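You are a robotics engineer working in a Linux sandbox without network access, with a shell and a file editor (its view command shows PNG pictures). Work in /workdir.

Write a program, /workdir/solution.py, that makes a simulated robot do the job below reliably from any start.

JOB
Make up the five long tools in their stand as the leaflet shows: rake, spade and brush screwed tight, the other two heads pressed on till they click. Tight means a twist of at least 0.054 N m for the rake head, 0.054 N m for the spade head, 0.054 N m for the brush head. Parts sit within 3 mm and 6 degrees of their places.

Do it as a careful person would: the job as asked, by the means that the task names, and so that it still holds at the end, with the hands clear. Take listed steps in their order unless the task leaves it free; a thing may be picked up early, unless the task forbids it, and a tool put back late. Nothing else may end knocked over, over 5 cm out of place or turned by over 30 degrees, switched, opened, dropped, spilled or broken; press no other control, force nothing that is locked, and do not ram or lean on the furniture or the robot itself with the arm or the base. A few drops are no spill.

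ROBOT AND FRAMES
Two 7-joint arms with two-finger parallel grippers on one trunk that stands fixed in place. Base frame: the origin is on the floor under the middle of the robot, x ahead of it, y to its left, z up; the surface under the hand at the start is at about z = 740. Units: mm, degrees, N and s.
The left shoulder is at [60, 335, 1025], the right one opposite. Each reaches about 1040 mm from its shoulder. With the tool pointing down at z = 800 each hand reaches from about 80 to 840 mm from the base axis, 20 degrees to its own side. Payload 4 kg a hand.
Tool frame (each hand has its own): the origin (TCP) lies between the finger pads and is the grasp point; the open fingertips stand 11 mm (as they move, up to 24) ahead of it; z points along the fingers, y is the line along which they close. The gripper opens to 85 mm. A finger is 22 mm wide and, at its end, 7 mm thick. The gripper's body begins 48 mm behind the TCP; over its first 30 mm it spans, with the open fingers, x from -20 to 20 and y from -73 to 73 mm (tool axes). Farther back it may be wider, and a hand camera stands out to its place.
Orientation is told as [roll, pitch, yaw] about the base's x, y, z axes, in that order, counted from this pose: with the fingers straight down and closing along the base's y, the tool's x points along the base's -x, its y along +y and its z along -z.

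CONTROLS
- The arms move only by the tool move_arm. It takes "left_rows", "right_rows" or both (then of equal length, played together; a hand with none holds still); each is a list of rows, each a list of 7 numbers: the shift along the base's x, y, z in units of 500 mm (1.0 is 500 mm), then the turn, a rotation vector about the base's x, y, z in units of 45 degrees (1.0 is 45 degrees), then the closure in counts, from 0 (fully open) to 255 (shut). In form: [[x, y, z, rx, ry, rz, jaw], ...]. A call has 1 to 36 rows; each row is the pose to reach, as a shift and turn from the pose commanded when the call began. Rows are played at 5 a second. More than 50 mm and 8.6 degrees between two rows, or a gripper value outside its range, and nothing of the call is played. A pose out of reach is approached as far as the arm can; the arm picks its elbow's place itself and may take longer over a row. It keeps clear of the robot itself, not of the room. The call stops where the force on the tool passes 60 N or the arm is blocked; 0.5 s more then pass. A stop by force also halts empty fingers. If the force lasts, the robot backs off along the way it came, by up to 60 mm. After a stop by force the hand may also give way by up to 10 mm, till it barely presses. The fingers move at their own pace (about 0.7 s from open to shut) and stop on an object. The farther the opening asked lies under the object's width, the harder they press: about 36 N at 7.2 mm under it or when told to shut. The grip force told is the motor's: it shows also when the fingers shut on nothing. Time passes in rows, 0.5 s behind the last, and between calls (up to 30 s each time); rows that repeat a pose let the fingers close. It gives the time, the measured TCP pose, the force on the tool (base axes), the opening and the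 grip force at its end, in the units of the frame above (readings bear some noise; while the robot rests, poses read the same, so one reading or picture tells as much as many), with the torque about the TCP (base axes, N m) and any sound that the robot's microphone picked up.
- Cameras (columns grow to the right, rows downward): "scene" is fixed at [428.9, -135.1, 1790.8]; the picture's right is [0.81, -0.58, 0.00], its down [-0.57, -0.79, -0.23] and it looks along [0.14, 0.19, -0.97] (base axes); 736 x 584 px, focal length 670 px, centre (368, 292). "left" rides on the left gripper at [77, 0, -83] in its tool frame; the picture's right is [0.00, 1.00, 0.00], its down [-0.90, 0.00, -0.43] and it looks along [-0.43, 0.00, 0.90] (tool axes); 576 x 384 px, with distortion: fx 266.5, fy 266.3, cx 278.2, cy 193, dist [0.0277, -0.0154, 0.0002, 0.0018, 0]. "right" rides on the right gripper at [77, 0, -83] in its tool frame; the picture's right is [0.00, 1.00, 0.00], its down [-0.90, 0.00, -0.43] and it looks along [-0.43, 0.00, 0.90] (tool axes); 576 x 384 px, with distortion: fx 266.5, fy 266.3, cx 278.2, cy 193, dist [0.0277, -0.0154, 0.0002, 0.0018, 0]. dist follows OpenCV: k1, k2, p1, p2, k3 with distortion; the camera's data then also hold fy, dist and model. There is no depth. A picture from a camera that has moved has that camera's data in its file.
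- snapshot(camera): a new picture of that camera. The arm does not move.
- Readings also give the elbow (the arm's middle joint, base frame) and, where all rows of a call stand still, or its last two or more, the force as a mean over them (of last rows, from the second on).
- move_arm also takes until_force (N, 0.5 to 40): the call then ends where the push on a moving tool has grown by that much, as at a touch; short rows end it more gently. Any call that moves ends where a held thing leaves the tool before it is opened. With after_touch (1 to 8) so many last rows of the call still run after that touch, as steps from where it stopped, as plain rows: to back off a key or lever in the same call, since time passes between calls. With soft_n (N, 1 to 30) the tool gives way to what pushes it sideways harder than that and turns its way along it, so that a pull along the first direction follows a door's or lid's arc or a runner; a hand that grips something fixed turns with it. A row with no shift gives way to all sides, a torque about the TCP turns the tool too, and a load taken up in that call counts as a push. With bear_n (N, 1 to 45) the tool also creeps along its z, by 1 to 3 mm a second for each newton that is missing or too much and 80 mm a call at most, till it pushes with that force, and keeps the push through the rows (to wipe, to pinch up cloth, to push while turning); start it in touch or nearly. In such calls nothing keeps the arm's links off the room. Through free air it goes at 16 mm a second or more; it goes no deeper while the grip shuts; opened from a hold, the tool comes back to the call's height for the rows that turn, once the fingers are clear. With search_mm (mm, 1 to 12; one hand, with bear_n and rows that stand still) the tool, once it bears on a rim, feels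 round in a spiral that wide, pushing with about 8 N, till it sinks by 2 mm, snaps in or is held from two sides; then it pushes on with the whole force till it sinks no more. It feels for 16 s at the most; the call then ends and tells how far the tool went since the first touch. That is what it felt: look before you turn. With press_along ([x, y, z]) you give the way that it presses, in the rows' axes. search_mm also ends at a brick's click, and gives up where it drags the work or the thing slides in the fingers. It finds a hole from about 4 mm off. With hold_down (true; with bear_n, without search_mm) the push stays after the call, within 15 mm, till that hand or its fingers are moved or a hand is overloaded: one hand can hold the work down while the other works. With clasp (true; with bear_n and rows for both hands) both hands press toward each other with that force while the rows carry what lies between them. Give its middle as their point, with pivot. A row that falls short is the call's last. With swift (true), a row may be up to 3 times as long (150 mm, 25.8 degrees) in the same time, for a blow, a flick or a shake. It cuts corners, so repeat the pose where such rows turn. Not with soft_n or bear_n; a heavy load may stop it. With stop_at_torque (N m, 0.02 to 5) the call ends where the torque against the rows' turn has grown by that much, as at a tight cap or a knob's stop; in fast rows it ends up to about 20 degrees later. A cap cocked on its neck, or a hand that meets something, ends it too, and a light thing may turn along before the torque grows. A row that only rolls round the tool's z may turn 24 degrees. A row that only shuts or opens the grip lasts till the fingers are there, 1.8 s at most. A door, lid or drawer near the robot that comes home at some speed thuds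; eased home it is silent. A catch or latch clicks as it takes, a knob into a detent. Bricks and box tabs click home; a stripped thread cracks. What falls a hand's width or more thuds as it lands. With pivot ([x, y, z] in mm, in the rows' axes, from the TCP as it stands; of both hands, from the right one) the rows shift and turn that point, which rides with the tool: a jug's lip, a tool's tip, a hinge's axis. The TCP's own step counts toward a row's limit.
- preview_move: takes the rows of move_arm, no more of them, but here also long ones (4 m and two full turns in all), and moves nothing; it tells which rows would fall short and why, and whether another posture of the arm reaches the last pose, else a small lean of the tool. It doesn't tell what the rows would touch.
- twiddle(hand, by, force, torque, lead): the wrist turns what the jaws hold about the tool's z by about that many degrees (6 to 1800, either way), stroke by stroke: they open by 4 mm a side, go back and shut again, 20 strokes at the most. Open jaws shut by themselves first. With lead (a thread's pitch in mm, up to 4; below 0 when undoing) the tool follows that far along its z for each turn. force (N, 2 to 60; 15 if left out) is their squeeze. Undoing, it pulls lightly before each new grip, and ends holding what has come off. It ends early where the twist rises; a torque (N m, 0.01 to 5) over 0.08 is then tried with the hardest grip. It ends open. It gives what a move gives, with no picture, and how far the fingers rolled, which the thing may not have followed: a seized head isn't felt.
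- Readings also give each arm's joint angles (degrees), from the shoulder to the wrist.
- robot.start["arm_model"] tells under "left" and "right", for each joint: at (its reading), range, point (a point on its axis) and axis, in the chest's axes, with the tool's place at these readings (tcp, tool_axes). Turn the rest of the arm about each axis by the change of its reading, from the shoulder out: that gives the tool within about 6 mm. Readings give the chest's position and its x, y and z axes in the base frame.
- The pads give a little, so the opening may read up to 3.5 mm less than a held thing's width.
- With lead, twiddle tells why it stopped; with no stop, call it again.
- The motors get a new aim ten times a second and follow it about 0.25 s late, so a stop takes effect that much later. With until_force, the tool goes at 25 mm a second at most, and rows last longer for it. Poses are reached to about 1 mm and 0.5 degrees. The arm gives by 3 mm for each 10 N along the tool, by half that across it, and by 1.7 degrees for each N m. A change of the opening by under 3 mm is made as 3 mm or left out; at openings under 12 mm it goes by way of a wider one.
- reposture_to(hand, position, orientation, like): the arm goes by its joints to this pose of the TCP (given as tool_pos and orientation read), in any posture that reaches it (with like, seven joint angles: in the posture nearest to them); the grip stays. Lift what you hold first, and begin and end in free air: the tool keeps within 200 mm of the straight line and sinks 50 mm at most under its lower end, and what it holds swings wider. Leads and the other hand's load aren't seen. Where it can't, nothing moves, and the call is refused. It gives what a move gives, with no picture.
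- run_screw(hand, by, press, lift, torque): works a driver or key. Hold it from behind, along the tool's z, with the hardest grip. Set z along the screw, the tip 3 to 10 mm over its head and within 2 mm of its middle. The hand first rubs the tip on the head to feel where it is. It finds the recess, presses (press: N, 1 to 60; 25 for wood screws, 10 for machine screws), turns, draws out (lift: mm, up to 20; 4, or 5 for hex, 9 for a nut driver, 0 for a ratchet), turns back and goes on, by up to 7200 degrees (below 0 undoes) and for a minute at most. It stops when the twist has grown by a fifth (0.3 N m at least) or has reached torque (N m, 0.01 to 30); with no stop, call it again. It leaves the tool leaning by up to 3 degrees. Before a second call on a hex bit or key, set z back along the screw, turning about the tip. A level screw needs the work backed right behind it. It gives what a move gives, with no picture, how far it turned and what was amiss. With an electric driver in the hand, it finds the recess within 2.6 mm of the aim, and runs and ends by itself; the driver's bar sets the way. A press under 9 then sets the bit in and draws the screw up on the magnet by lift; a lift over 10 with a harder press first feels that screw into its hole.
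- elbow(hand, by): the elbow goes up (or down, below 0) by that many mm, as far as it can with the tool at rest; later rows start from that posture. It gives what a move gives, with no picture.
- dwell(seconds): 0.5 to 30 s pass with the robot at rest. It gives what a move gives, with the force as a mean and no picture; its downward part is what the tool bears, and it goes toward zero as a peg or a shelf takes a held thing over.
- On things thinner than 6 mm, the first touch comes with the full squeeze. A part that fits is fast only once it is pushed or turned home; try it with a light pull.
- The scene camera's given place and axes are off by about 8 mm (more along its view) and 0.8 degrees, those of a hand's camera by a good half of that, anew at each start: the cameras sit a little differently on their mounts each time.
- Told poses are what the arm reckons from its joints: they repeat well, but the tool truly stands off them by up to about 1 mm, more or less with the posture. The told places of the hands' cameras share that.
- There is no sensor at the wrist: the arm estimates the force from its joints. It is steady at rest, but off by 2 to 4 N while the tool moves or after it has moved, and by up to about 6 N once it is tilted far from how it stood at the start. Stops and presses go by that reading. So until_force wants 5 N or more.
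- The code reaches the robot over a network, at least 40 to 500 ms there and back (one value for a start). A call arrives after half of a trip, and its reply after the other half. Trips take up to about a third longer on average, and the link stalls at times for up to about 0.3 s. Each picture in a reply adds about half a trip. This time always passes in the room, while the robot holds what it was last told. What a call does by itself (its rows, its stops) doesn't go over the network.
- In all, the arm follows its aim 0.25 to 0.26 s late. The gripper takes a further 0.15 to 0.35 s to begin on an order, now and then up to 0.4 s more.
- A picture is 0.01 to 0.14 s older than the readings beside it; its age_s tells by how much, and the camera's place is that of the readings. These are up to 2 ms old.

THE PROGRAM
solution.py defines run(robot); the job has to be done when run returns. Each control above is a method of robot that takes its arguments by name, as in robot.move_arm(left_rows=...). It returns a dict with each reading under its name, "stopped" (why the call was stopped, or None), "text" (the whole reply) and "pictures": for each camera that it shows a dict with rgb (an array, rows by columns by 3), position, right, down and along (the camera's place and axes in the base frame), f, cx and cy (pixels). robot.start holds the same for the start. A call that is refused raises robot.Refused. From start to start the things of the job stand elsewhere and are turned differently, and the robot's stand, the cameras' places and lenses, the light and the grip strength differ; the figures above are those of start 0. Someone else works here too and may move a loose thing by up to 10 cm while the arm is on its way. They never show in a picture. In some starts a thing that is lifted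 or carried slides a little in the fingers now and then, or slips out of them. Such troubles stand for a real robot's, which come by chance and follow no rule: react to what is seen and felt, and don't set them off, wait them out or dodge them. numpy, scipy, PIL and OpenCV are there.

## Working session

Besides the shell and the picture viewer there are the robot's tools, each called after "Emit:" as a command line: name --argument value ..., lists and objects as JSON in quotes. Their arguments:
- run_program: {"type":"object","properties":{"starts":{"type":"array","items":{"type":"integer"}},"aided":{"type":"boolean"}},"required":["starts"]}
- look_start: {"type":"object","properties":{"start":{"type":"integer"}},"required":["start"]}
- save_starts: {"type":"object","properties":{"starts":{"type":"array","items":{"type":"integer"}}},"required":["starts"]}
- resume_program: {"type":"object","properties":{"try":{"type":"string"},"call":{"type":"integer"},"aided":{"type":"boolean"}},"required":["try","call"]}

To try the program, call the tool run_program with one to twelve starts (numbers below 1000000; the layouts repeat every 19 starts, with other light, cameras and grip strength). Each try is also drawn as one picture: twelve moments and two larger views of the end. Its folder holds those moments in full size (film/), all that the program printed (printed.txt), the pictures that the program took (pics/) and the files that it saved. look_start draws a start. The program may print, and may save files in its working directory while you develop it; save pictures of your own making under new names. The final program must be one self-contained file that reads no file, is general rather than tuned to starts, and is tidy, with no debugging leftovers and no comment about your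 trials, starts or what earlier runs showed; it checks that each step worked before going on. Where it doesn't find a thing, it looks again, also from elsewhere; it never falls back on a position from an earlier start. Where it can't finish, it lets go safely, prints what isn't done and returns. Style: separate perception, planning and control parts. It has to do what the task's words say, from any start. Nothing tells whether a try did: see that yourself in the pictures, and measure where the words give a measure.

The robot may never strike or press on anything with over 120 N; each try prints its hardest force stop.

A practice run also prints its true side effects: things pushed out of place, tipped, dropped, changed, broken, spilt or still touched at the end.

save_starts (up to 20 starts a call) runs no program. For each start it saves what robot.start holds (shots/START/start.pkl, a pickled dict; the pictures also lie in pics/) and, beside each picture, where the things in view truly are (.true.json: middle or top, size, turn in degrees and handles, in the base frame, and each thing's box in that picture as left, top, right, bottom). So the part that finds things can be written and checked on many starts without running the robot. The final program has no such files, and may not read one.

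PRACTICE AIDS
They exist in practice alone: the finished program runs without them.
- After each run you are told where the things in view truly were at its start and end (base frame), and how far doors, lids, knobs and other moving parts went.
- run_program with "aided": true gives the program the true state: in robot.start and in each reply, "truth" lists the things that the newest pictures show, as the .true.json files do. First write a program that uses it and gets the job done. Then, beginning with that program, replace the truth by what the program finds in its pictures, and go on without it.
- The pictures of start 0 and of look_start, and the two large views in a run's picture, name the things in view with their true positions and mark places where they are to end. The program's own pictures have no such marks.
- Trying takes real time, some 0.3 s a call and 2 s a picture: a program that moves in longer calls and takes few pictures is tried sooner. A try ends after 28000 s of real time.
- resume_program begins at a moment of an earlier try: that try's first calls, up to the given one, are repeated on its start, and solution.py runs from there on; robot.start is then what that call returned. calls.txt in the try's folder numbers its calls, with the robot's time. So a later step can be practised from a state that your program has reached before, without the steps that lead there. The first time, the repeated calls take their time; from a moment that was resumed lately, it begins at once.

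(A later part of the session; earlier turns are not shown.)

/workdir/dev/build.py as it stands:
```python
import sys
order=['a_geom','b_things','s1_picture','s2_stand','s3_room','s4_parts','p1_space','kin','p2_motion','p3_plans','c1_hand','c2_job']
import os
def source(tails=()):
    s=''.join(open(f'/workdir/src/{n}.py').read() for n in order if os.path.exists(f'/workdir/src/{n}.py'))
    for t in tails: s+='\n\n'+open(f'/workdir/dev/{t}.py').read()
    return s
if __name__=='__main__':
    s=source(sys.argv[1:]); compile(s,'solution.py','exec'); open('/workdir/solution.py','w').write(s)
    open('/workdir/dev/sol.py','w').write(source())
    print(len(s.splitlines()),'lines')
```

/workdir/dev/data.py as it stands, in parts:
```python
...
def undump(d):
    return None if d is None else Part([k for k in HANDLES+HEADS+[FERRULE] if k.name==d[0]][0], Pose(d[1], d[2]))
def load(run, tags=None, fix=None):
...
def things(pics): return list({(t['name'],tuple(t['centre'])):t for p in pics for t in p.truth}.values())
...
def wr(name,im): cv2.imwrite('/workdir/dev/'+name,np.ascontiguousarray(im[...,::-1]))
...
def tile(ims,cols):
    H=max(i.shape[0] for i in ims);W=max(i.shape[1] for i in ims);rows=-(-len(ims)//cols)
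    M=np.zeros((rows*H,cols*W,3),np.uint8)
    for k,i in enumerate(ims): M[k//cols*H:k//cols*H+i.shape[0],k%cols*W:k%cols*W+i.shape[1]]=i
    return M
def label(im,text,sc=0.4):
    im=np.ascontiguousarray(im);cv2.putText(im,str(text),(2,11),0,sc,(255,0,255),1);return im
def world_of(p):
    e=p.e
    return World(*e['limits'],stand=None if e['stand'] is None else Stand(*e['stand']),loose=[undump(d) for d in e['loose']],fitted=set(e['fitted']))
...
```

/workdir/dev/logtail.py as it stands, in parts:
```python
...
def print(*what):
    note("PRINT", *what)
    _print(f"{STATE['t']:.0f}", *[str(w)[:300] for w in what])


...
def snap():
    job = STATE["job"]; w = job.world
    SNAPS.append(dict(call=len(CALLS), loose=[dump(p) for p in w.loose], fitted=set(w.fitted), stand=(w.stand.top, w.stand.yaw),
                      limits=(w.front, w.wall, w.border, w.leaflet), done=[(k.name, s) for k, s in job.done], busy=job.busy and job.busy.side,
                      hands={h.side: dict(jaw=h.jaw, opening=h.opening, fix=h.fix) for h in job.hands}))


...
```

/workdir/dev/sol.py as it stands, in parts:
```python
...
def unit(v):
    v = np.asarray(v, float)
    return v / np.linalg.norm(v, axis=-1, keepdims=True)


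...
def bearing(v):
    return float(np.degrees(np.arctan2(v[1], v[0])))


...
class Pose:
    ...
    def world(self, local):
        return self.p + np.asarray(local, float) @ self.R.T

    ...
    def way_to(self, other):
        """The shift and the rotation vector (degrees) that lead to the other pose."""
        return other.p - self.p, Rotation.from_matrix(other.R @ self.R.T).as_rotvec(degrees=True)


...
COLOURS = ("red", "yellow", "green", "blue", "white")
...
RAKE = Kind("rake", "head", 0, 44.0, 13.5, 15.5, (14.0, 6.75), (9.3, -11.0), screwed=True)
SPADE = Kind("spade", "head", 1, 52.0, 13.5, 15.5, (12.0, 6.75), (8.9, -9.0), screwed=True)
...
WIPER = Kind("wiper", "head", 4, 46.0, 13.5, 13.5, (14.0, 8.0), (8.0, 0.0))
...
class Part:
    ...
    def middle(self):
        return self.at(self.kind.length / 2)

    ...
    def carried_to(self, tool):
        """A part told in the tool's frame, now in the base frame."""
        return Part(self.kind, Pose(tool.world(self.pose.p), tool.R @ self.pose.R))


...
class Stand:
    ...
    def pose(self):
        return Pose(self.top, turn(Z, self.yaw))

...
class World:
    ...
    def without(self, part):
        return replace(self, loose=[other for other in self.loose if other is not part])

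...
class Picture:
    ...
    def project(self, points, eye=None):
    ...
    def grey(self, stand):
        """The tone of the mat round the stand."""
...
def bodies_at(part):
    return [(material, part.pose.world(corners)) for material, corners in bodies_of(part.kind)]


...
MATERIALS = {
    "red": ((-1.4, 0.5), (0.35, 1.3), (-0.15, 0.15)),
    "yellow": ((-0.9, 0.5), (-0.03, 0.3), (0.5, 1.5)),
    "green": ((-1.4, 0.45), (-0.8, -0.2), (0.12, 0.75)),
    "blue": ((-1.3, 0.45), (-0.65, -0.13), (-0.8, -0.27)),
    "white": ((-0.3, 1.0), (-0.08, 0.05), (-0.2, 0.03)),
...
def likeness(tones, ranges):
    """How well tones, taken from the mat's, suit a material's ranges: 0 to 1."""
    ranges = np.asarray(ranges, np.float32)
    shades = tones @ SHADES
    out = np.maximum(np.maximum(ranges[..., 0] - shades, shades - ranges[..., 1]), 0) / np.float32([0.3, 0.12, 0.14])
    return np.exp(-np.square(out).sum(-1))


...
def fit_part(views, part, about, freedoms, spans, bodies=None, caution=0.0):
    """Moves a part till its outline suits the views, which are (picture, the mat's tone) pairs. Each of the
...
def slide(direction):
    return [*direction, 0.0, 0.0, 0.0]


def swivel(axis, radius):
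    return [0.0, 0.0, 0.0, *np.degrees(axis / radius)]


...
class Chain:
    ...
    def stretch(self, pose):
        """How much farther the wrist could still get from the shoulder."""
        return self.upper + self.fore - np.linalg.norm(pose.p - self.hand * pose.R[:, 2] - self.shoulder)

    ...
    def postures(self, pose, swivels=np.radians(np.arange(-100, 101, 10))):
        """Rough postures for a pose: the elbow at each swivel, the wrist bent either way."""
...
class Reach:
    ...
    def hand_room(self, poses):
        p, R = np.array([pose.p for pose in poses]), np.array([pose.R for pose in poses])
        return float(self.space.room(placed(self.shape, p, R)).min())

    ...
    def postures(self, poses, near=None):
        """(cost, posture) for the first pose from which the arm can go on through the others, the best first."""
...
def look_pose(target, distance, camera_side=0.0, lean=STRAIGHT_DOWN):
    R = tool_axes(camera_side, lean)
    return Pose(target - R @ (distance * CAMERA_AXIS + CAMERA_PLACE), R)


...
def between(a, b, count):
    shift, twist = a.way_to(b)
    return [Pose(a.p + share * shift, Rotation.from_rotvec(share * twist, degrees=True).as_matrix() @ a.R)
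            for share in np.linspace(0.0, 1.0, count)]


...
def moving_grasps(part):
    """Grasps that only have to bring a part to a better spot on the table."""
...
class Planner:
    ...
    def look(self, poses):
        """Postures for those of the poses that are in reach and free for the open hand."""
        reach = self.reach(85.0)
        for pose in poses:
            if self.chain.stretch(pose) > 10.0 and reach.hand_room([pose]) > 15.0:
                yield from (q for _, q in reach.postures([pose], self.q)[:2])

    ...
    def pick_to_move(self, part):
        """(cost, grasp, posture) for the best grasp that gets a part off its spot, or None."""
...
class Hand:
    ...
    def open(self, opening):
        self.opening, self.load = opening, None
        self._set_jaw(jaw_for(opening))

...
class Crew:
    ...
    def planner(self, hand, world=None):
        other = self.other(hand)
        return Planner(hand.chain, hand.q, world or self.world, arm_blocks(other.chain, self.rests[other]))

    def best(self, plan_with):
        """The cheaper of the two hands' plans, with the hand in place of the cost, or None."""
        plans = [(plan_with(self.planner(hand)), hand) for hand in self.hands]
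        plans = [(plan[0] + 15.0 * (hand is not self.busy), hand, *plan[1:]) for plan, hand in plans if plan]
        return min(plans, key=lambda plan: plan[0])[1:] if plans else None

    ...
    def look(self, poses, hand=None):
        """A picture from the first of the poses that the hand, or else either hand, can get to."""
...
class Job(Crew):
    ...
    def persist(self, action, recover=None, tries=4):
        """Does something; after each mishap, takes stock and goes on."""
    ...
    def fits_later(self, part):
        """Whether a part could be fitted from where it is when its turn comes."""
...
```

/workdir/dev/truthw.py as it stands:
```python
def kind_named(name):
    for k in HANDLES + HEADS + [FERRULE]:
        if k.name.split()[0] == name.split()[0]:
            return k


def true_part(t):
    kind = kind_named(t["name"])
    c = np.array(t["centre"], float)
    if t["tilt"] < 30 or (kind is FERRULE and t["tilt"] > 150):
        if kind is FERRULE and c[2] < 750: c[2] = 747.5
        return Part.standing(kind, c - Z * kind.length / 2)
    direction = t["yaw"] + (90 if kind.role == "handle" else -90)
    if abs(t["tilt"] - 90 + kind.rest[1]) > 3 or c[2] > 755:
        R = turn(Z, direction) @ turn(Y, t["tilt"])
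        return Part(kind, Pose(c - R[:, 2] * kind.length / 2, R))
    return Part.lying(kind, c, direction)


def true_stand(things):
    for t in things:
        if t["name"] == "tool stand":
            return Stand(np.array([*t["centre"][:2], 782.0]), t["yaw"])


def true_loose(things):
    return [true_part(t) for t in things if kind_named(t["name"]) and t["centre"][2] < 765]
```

View /workdir/dev/a.png

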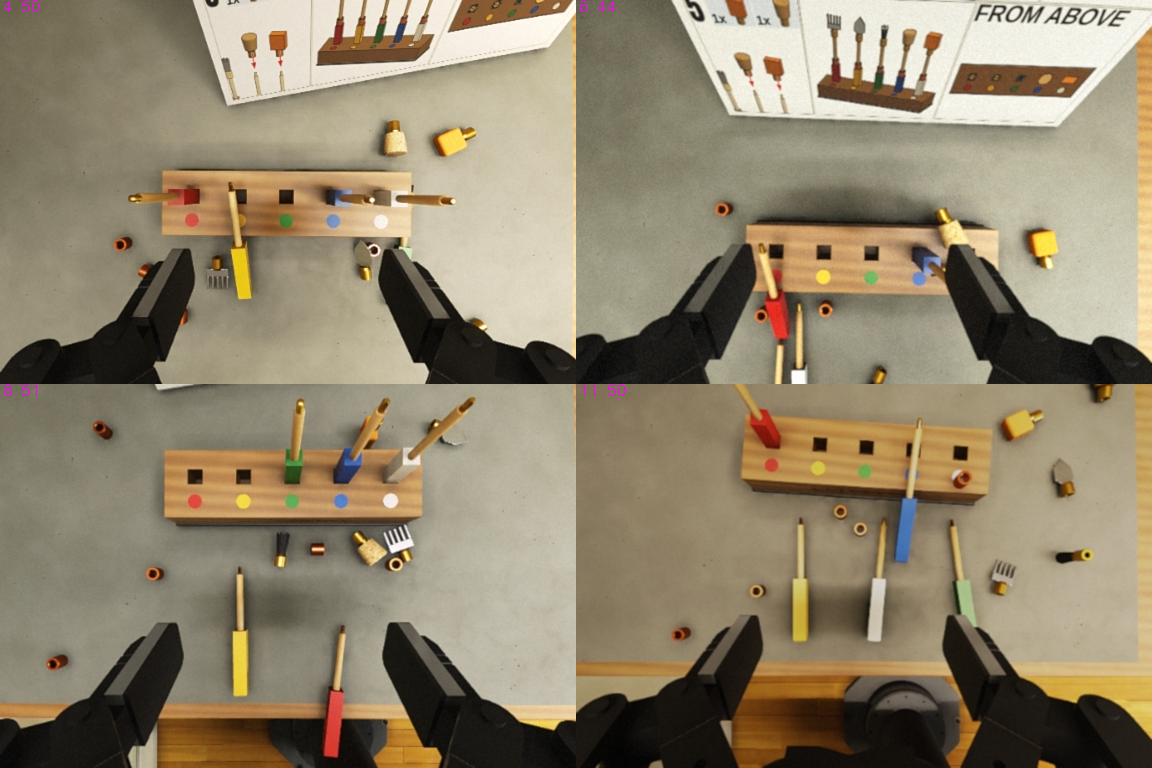

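```bash
cd /workdir/dev; python -c "
from data import *
for r in ('024_start1','024_start2'):
    L=pickle.load(open(f'/workdir/runs/{r}/log.pkl','rb'))
    last=None
    for i,e in enumerate(L):
        if not e['task'] or e['task'][0] not in ('rake','spade','brush','wiper','tamper'): continue
        T={t['name'].split()[0]:t for t in e['truth']}
        k=e['task'][0]; h=COLOURS[e['task'][1]]
        if k in T and T[k]['centre'][2]>900 and e['tag']!='sight': print(r[-1],i,e['tag'],k,T[k]['yaw'],T[k]['tilt'],T[k]['centre'][2],'handle',T.get(h,{}).get('yaw'),T.get(h,{}).get('tilt'),'stand',T.get('tool',{}).get('yaw'))
"; ls ../runs | tail -12; grep -l -i "twist\|screw" ../runs/0[01]*/printed.txt
```

```text
1 55 inspect rake 86.0 0 925.0 handle -93.0 0 stand -93.0
1 56 inspect rake 84.0 0 922.0 handle -95.0 0 stand -93.0
1 60 inspect spade 76.0 0 929.0 handle -93.0 0 stand -93.0
1 61 inspect spade 81.0 0 926.0 handle -96.0 0 stand -93.0
1 65 inspect brush -172.0 0 923.0 handle -93.0 0 stand -93.0
1 66 inspect brush -176.0 0 920.0 handle -96.0 0 stand -93.0
1 70 inspect tamper 179.0 0 925.0 handle -93.0 0 stand -93.0
1 71 inspect tamper 179.0 0 925.0 handle -93.0 0 stand -93.0
1 72 look_round tamper 179.0 0 925.0 handle -93.0 0 stand -93.0
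1 73 look_round tamper 179.0 0 925.0 handle -93.0 0 stand -93.0
1 74 look_round tamper 179.0 0 925.0 handle -93.0 0 stand -93.0
1 75 look_round tamper 179.0 0 925.0 handle -93.0 0 stand -93.0
1 76 look_round tamper 179.0 0 925.0 handle -93.0 0 stand -93.0
1 77 look_round tamper 179.0 0 925.0 handle -93.0 0 stand -93.0
1 78 inspect tamper 179.0 0 925.0 handle -93.0 0 stand -93.0
1 79 inspect tamper 179.0 0 925.0 handle -93.0 0 stand -93.0
1 80 inspect tamper 179.0 0 925.0 handle -93.0 0 stand -93.0
1 81 look_round tamper 179.0 0 925.0 handle -93.0 0 stand -93.0
1 82 look_round tamper 179.0 0 925.0 handle -93.0 0 stand -93.0
1 83 look_round tamper 179.0 0 925.0 handle -93.0 0 stand -93.0
1 84 look_round tamper 179.0 0 925.0 handle -93.0 0 stand -93.0
1 85 look_round tamper 179.0 0 925.0 handle -93.0 0 stand -93.0
1 86 look_round tamper 179.0 0 925.0 handle -93.0 0 stand -93.0
1 87 inspect tamper 179.0 0 925.0 handle -93.0 0 stand -93.0
1 88 inspect tamper 179.0 0 925.0 handle -93.0 0 stand -93.0
1 89 inspect tamper 179.0 0 921.0 handle -93.0 0 stand -93.0
1 93 inspect wiper 87.0 0 927.0 handle -93.0 0 stand -93.0
1 94 inspect wiper 87.0 0 927.0 handle -93.0 0 stand -93.0
1 95 look_round wiper 87.0 0 927.0 handle -93.0 0 stand -93.0
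1 96 look_round wiper 87.0 0 927.0 handle -93.0 0 stand -93.0
1 97 look_round wiper 87.0 0 927.0 handle -93.0 0 stand -93.0
1 98 look_round wiper 87.0 0 927.0 handle -93.0 0 stand -93.0
1 99 look_round wiper 87.0 0 927.0 handle -93.0 0 stand -93.0
1 100 look_round wiper 87.0 0 927.0 handle -93.0 0 stand -93.0
1 101 inspect wiper 87.0 0 927.0 handle -93.0 0 stand -93.0
2 55 inspect rake 81.0 0 925.0 handle -103.0 0 stand -103.0
2 56 inspect rake 80.0 0 922.0 handle -103.0 0 stand -103.0
2 60 inspect spade 83.0 0 929.0 handle -103.0 0 stand -103.0
2 61 inspect spade 80.0 0 926.0 handle -105.0 0 stand -103.0
2 65 inspect brush 175.0 0 923.0 handle -103.0 0 stand -103.0
2 66 inspect brush 174.0 0 920.0 handle -105.0 0 stand -103.0
2 70 inspect tamper 167.0 1 926.0 handle -103.0 0 stand -103.0
2 71 inspect tamper 167.0 1 925.0 handle -103.0 0 stand -103.0
2 72 look_round tamper 167.0 1 925.0 handle -103.0 0 stand -103.0
2 73 look_round tamper 167.0 1 925.0 handle -103.0 0 stand -103.0
2 74 look_round tamper 167.0 1 925.0 handle -103.0 0 stand -103.0
2 75 look_round tamper 167.0 1 925.0 handle -103.0 0 stand -103.0
2 76 look_round tamper 167.0 1 925.0 handle -103.0 0 stand -103.0
2 77 look_round tamper 167.0 1 925.0 handle -103.0 0 stand -103.0
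2 78 inspect tamper 167.0 1 925.0 handle -103.0 0 stand -103.0
2 79 inspect tamper 167.0 1 925.0 handle -103.0 0 stand -103.0
2 80 inspect tamper 167.0 0 925.0 handle -103.0 0 stand -103.0
2 81 look_round tamper 167.0 0 925.0 handle -103.0 0 stand -103.0
2 82 look_round tamper 167.0 0 925.0 handle -103.0 0 stand -103.0
2 83 look_round tamper 167.0 0 925.0 handle -103.0 0 stand -103.0
2 84 look_round tamper 167.0 0 925.0 handle -103.0 0 stand -103.0
2 85 look_round tamper 167.0 0 925.0 handle -103.0 0 stand -103.0
2 86 look_round tamper 167.0 0 925.0 handle -103.0 0 stand -103.0
2 87 inspect tamper 167.0 0 925.0 handle -103.0 0 stand -103.0
2 88 inspect tamper 167.0 0 925.0 handle -103.0 0 stand -103.0
2 89 inspect tamper 167.0 0 921.0 handle -103.0 0 stand -103.0
2 93 inspect wiper 77.0 0 927.0 handle -103.0 0 stand -103.0
2 94 inspect wiper 77.0 0 923.0 handle -103.0 0 stand -103.0
024_start0
024_start1
024_start2
024_start3
025_start10
025_start11
025_start4
025_start5
025_start6
025_start7
025_start8
025_start9
```

```bash
cd /workdir/dev; python - <<'EOF'
import json,glob
d=json.load(open(glob.glob('/workdir/shots/0/pics/*scene*.true.json')[0]))
print(d.keys()); print([t for t in d['things'] if 'spade' in t['name']])
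EOF
cat > t23.py <<'EOF'
from data import *
np.set_printoptions(suppress=True,linewidth=200)
ims=[]
for run in sorted(glob.glob('/workdir/runs/02[45]_*')):
    for p in load(run,tags=('pick','sight')):
        held=undump(p.e['load'])
        if held is None or held.kind not in (RAKE,SPADE,WIPER): continue
        part,(x,y,z)=held.carried_to(p.tool),p.tool.R.T
        up=np.cross(y,unit(part.middle-p.eye.p))
        q,seen=fit_part([(p,None)],part,part.middle,[slide(y),slide(up),swivel(part.axis,12.0)],[3.,9.,3.],caution=0.005)
        tw=part.pose.way_to(seen.pose)[1]@part.axis
        q2,seen2=fit_part([(p,None)],part,part.middle,[slide(y),slide(up),swivel(part.axis,12.0),swivel(part.pose.R[:,0],20)],[3.,9.,3.,0],caution=0.001)
        tw2=part.pose.way_to(seen2.pose)[1]
        print(run[-9:],p.index,p.e['tag'],held.kind.name,'q %.2f roll %.1f | %.1f yaw %.1f'%(q,tw,tw2@part.axis,tw2@part.pose.R[:,0]))
        if run[-8]=='4' and held.kind is not WIPER and p.e['tag']=='sight':
            c=p.project(part.middle).round().astype(int)
            im=cv2.resize(p.rgb[c[1]-55:c[1]+55,c[0]-55:c[0]+55],None,fx=3,fy=3,interpolation=cv2.INTER_CUBIC)
            for m,cs in bodies_at(seen2):
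                h=cv2.convexHull(((p.project(cs)-c+55.5)*3*16).astype(np.int32)); cv2.polylines(im,[h],True,(255,0,255),1,cv2.LINE_AA,4)
            ims.append(label(im,f'{run[-6:]} {p.index}'))
wr('a.png',tile(ims,3))
EOF
python t23.py
```

```text
dict_keys(['time_s', 'things'])
[{'name': 'spade head', 'centre': [652.0, -228.0, 745.0], 'size': [24.0, 14.0, 52.0], 'yaw': 94.0, 'tilt': 99, 'foot_top_z': [734.0, 756.0], 'box': [507, 416, 534, 441]}]
24_start0 13 pick rake q 0.64 roll 4.9 | 5.6 yaw -0.9
24_start0 55 pick rake q 0.64 roll -4.5 | -1.7 yaw 1.0
24_start0 78 pick spade q 0.59 roll -15.8 | -15.5 yaw -1.0
24_start0 117 pick spade q 0.65 roll 18.5 | 18.6 yaw 0.0
24_start0 140 pick spade q 0.64 roll 20.0 | 19.2 yaw 1.9
24_start1 53 pick rake q 0.62 roll -1.8 | -1.3 yaw 0.4
24_start1 58 pick spade q 0.63 roll -10.4 | -9.7 yaw -0.7
24_start1 91 pick wiper q 0.67 roll 2.3 | 3.3 yaw 1.2
24_start2 53 pick rake q 0.64 roll 2.0 | 1.2 yaw -0.4
24_start2 58 pick spade q 0.60 roll 13.5 | 13.8 yaw 0.3
24_start2 91 pick wiper q 0.67 roll 0.6 | 0.7 yaw 0.1
5_start10 38 pick rake q 0.61 roll -1.5 | -1.4 yaw 0.1
5_start11 27 pick rake q 0.61 roll 0.5 | 0.9 yaw 0.5
25_start4 31 pick rake q 0.61 roll -1.1 | -0.7 yaw 0.2
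25_start4 34 pick spade q 0.68 roll -13.4 | -13.7 yaw -0.7
25_start5 25 pick spade q 0.68 roll 21.1 | 20.2 yaw 1.1
25_start5 34 pick wiper q 0.68 roll 0.1 | -0.6 yaw -0.6
25_start6 28 pick spade q 0.69 roll 15.6 | 15.8 yaw 0.9
25_start6 31 pick rake q 0.59 roll 0.7 | -0.2 yaw -0.7
25_start8 25 pick wiper q 0.72 roll 1.0 | 0.1 yaw -0.9
25_start8 37 pick rake q 0.58 roll -0.4 | -1.3 yaw 0.2
25_start9 25 pick spade q 0.66 roll -19.5 | -19.2 yaw -0.5
25_start9 31 pick rake q 0.54 roll 4.0 | 5.8 yaw 0.6Traceback (most recent call last):
  File "/workdir/dev/t23.py", line 21, in <module>
    wr('a.png',tile(ims,3))
               ~~~~^^^^^^^
  File "/workdir/dev/data.py", line 25, in tile
    H=max(i.shape[0] for i in ims);W=max(i.shape[1] for i in ims);rows=-(-len(ims)//cols)
ValueError: max() iterable argument is empty
```

View /workdir/dev/a.png

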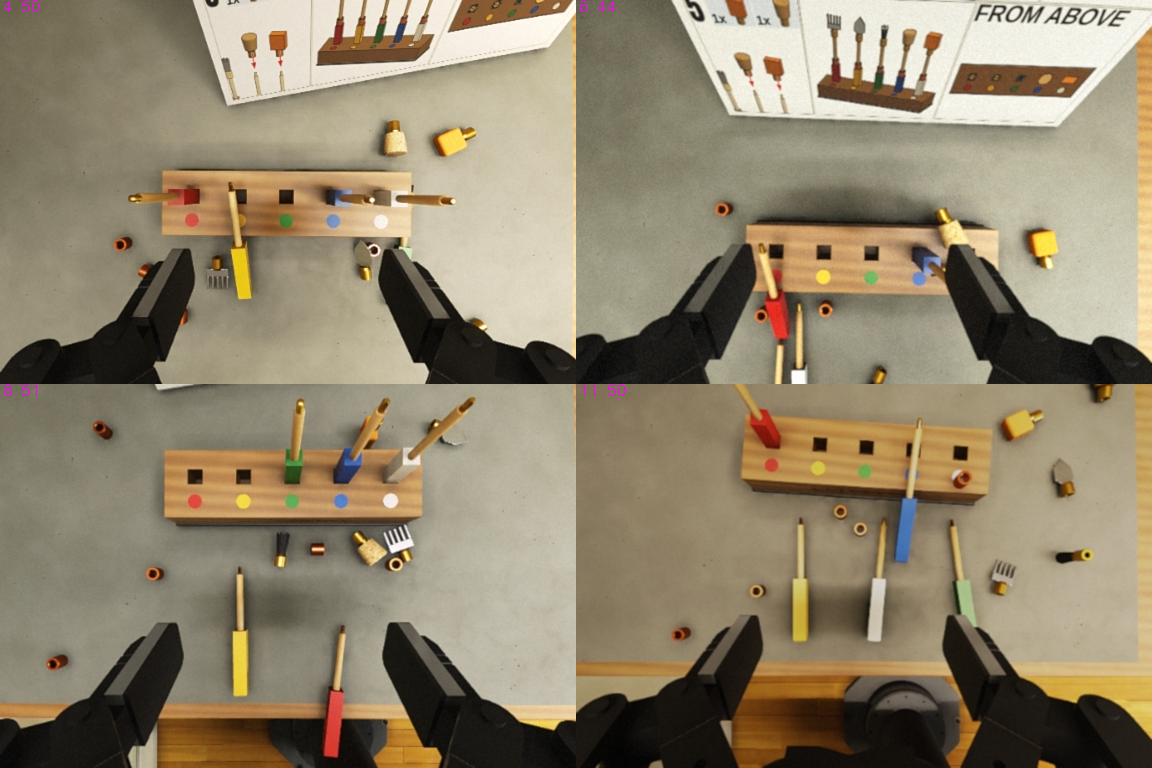

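```bash
cd /workdir/dev; python -c "
from data import *
ims=[]
for s,i in ((6,-2),(11,-2)):
    P=load(f'/workdir/runs/025_start{s}')[-12:]
    st=true_stand(things(P))
    p=min(P,key=lambda p:np.linalg.norm(p.project(st.top)-[280,170]))
    g=p.grey(st)
    for ms in (('brass','copper','white'),('yellow','cork','steel')):
        ims.append(label((np.stack([likeness(p.tone-g,MATERIALS[m]) for m in ms],-1)*255).astype(np.uint8),str(ms),0.5))
wr('a.png',tile(ims,2))
"
```

```text
(no output)
```

View /workdir/dev/a.png

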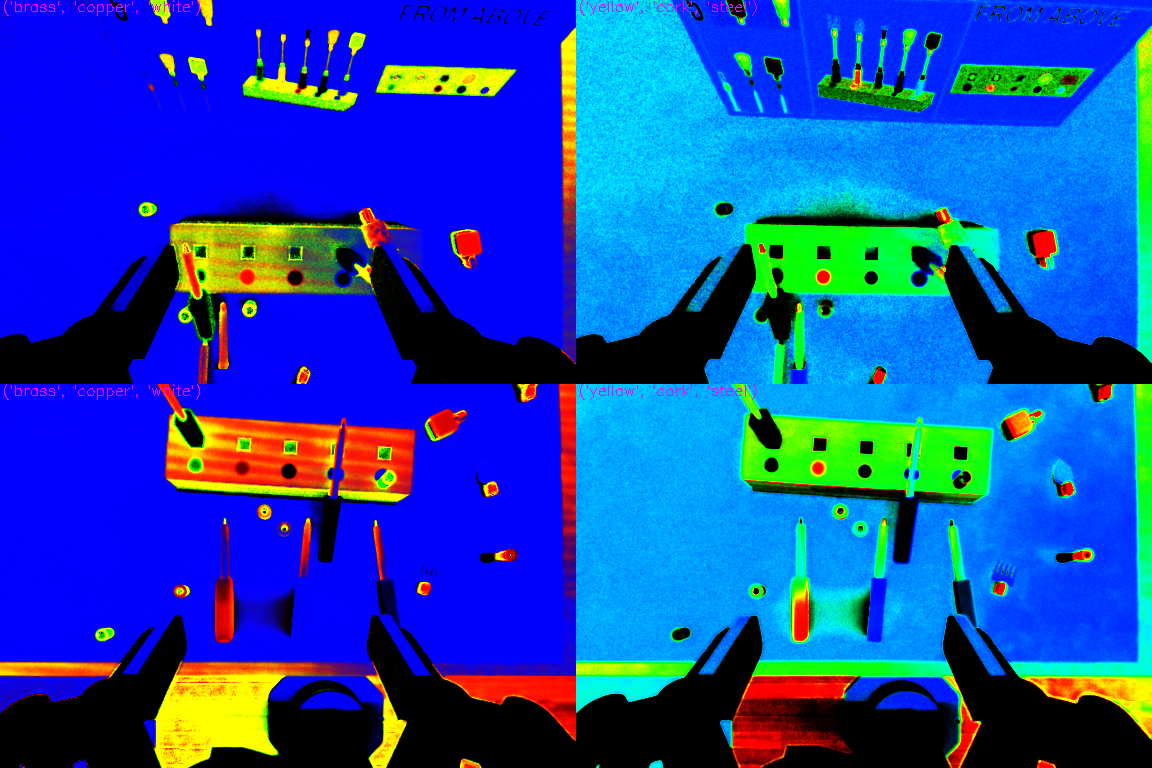

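```bash
cd /workdir/dev; cat > t24.py <<'EOF'
from data import *
import collections
np.set_printoptions(suppress=True,linewidth=200)
class R: pass
def crew(n):
    r=R(); r.start=pickle.load(open(f'/workdir/shots/{n}/start.pkl','rb')); return Job(r)
if __name__=='__main__':
  for s in (4,9):
    P=load(f'/workdir/runs/025_start{s}',tags=('pick',))
    w=world_of(P[0]); J=crew(s); J.world=w
    print(s,w.stand,w.leaflet,w.border)
    for part in w.loose:
        if not J.fits_later(part):
            print(' ',part.kind.name,part.middle.round(),round(bearing(part.axis)),'move',J.best(lambda pl:pl.pick_to_move(part)) is not None)
            for h in J.hands:
                pl=J.planner(h); c=collections.Counter()
                for g in moving_grasps(part):
                    poses=[g.hover,g.pose,g.lifted]
                    st=[round(pl.chain.stretch(p)) for p in poses]
                    reach=pl.reach(g.opening,world=w.without(part))
                    room=reach.hand_room(between(g.hover,g.pose,7)+between(g.pose,g.lifted,4))
                    c[(min(st)>=10,room>2.5)]+=1
                    if min(st)>=-10 and room>-12 and g.style[3]==6: print('     ',h.side,g.style,st,round(room,1),len(reach.postures(poses)))
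                print('   ',h.side,dict(c))
  print(J.left.chain.upper,J.left.chain.fore,J.left.chain.hand)
EOF
python t24.py | head -60
```

```text
4 Stand(top=array([710.44386522,  35.14324675, 782.        ]), yaw=-90.25707559766167) (array([878.34911781, -98.        ]), np.float64(11.0), 220.0) -356.0
  tamper [ 794. -103.  751.] -179 move True
      left (180.0, 38.0, 0.0, 6.0) [66, 27, 27] 10.5 40
      left (180.0, 52.0, 0.0, 6.0) [119, 66, 69] -9.8 42
      left (180.0, 38.0, 15.0, 6.0) [18, -8, -9] 9.2 0
      left (180.0, 38.0, -15.0, 6.0) [100, 52, 51] 9.8 33
      left (180.0, 52.0, 15.0, 6.0) [51, 17, 20] -4.4 41
      left (180.0, 52.0, -15.0, 6.0) [167, 100, 103] -9.8 41
      left (180.0, 25.0, -30.0, 6.0) [28, -2, -5] 10.5 0
      left (180.0, 38.0, -30.0, 6.0) [114, 62, 61] 7.7 40
      left (180.0, 52.0, -30.0, 6.0) [188, 114, 117] -9.8 41
    left {(False, True): 68, (False, False): 18, (True, True): 6, (True, False): 8}
      right (180.0, 12.0, 0.0, 6.0) [16, 10, 5] 10.3 0
      right (0.0, -12.0, 0.0, 6.0) [16, 10, 5] 10.3 0
      right (180.0, 25.0, 0.0, 6.0) [105, 78, 74] 10.5 37
      right (180.0, 38.0, 0.0, 6.0) [186, 138, 137] 10.5 42
      right (180.0, 52.0, 0.0, 6.0) [254, 185, 189] -9.8 40
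      right (180.0, 12.0, 15.0, 6.0) [19, 12, 7] 10.3 0
      right (180.0, 12.0, -15.0, 6.0) [9, 4, 0] 10.3 0
      right (0.0, -12.0, 15.0, 6.0) [19, 12, 7] 10.3 0
      right (0.0, -12.0, -15.0, 6.0) [9, 4, 0] 10.3 0
      right (180.0, 25.0, 15.0, 6.0) [113, 83, 80] 10.5 40
      right (180.0, 25.0, -15.0, 6.0) [85, 63, 60] 10.5 36
      right (180.0, 38.0, 15.0, 6.0) [199, 147, 146] 9.2 41
      right (180.0, 38.0, -15.0, 6.0) [152, 114, 113] 9.8 36
      right (180.0, 52.0, 15.0, 6.0) [274, 199, 202] -4.4 38
      right (180.0, 52.0, -15.0, 6.0) [204, 151, 155] -9.8 37
      right (180.0, 12.0, 30.0, 6.0) [17, 10, 6] 10.3 0
      right (180.0, 12.0, -30.0, 6.0) [-3, -4, -8] 10.3 0
      right (0.0, -12.0, 30.0, 6.0) [17, 10, 6] 10.3 0
      right (0.0, -12.0, -30.0, 6.0) [-3, -4, -8] 10.3 0
      right (180.0, 25.0, 30.0, 6.0) [107, 79, 76] 10.5 37
      right (180.0, 25.0, -30.0, 6.0) [56, 41, 38] 10.5 41
      right (180.0, 38.0, 30.0, 6.0) [190, 140, 140] 5.1 41
      right (180.0, 38.0, -30.0, 6.0) [103, 78, 77] 7.7 40
      right (180.0, 52.0, 30.0, 6.0) [259, 189, 193] -4.9 37
      right (180.0, 52.0, -30.0, 6.0) [136, 102, 105] -9.8 41
    right {(False, True): 54, (True, True): 20, (False, False): 16, (True, False): 10}
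  wiper [ 792. -182.  748.] 116 move True
      left (180.0, 38.0, 0.0, 6.0) [36, -6, -7] 10.5 0
      left (180.0, 52.0, 0.0, 6.0) [93, 35, 38] -9.8 41
      left (180.0, 38.0, 15.0, 6.0) [65, 15, 14] 10.5 33
      left (180.0, 52.0, 15.0, 6.0) [135, 65, 68] -9.8 42
      left (180.0, 52.0, -15.0, 6.0) [30, -10, -7] 2.1 0
      left (180.0, 38.0, 30.0, 6.0) [74, 21, 21] 10.5 38
      left (180.0, 52.0, 30.0, 6.0) [148, 74, 77] -4.0 42
    left {(False, True): 88, (True, False): 6, (True, True): 4, (False, False): 2}
      right (180.0, 25.0, 0.0, 6.0) [2, 7, 4] 10.5 0
      right (180.0, 38.0, 0.0, 6.0) [6, 10, 10] 10.5 0
      right (180.0, 52.0, 0.0, 6.0) [-1, 5, 8] -9.8 0
      right (180.0, 12.0, 15.0, 6.0) [5, 8, 4] 10.3 0
      right (0.0, -12.0, 15.0, 6.0) [5, 8, 4] 10.3 0
      right (180.0, 25.0, 15.0, 6.0) [42, 37, 34] 10.5 40
      right (180.0, 38.0, 15.0, 6.0) [68, 57, 57] 10.5 40
      right (180.0, 52.0, 15.0, 6.0) [80, 67, 70] -9.8 38
      right (0.0, 12.0, -30.0, 6.0) [-3, 5, 1] 10.3 0
      right (180.0, 12.0, 30.0, 6.0) [19, 18, 14] 10.3 40
      right (0.0, -12.0, 30.0, 6.0) [19, 18, 14] 10.3 40
      right (180.0, -12.0, -30.0, 6.0) [-3, 5, 1] 10.3 0
      right (0.0, 25.0, -30.0, 6.0) [7, 13, 10] 10.5 0
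```

```bash
cd /workdir/dev; cat surv.py; cat > surv2.py <<'EOF'
def _run(self):
    try: self.persist(self.survey, recover=self.let_go)
    finally:
        snap()
        self.look([look_pose(self.world.stand.top, 300.0)])


Job.run = _run
EOF
python build.py logtail surv2; python -c "
from data import *
for r in sorted(glob.glob('/workdir/runs/022*')):
    L=pickle.load(open(r+'/log.pkl','rb')); print(r[-8:],len(L),len(L[-1].get('loose',[])),L[-1].get('limits'))
" | cut -c1-150
```

```text
Job.run = lambda self: self.survey()
2104 lines
2_start1 6 0 (300.0, 470.0, -450.0, (array([760.,   0.]), 0.0, 600.0))
_start10 6 0 (300.0, 470.0, -450.0, (array([760.,   0.]), 0.0, 600.0))
_start11 6 0 (300.0, 470.0, -450.0, (array([760.,   0.]), 0.0, 600.0))
_start12 6 0 (300.0, 470.0, -450.0, (array([760.,   0.]), 0.0, 600.0))
2_start2 6 0 (300.0, 470.0, -450.0, (array([760.,   0.]), 0.0, 600.0))
2_start3 6 0 (300.0, 470.0, -450.0, (array([760.,   0.]), 0.0, 600.0))
2_start4 6 0 (300.0, 470.0, -450.0, (array([760.,   0.]), 0.0, 600.0))
2_start5 6 0 (300.0, 470.0, -450.0, (array([760.,   0.]), 0.0, 600.0))
2_start6 6 0 (300.0, 470.0, -450.0, (array([760.,   0.]), 0.0, 600.0))
2_start7 6 0 (300.0, 470.0, -450.0, (array([760.,   0.]), 0.0, 600.0))
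2_start8 6 0 (300.0, 470.0, -450.0, (array([760.,   0.]), 0.0, 600.0))
2_start9 6 0 (300.0, 470.0, -450.0, (array([760.,   0.]), 0.0, 600.0))
```

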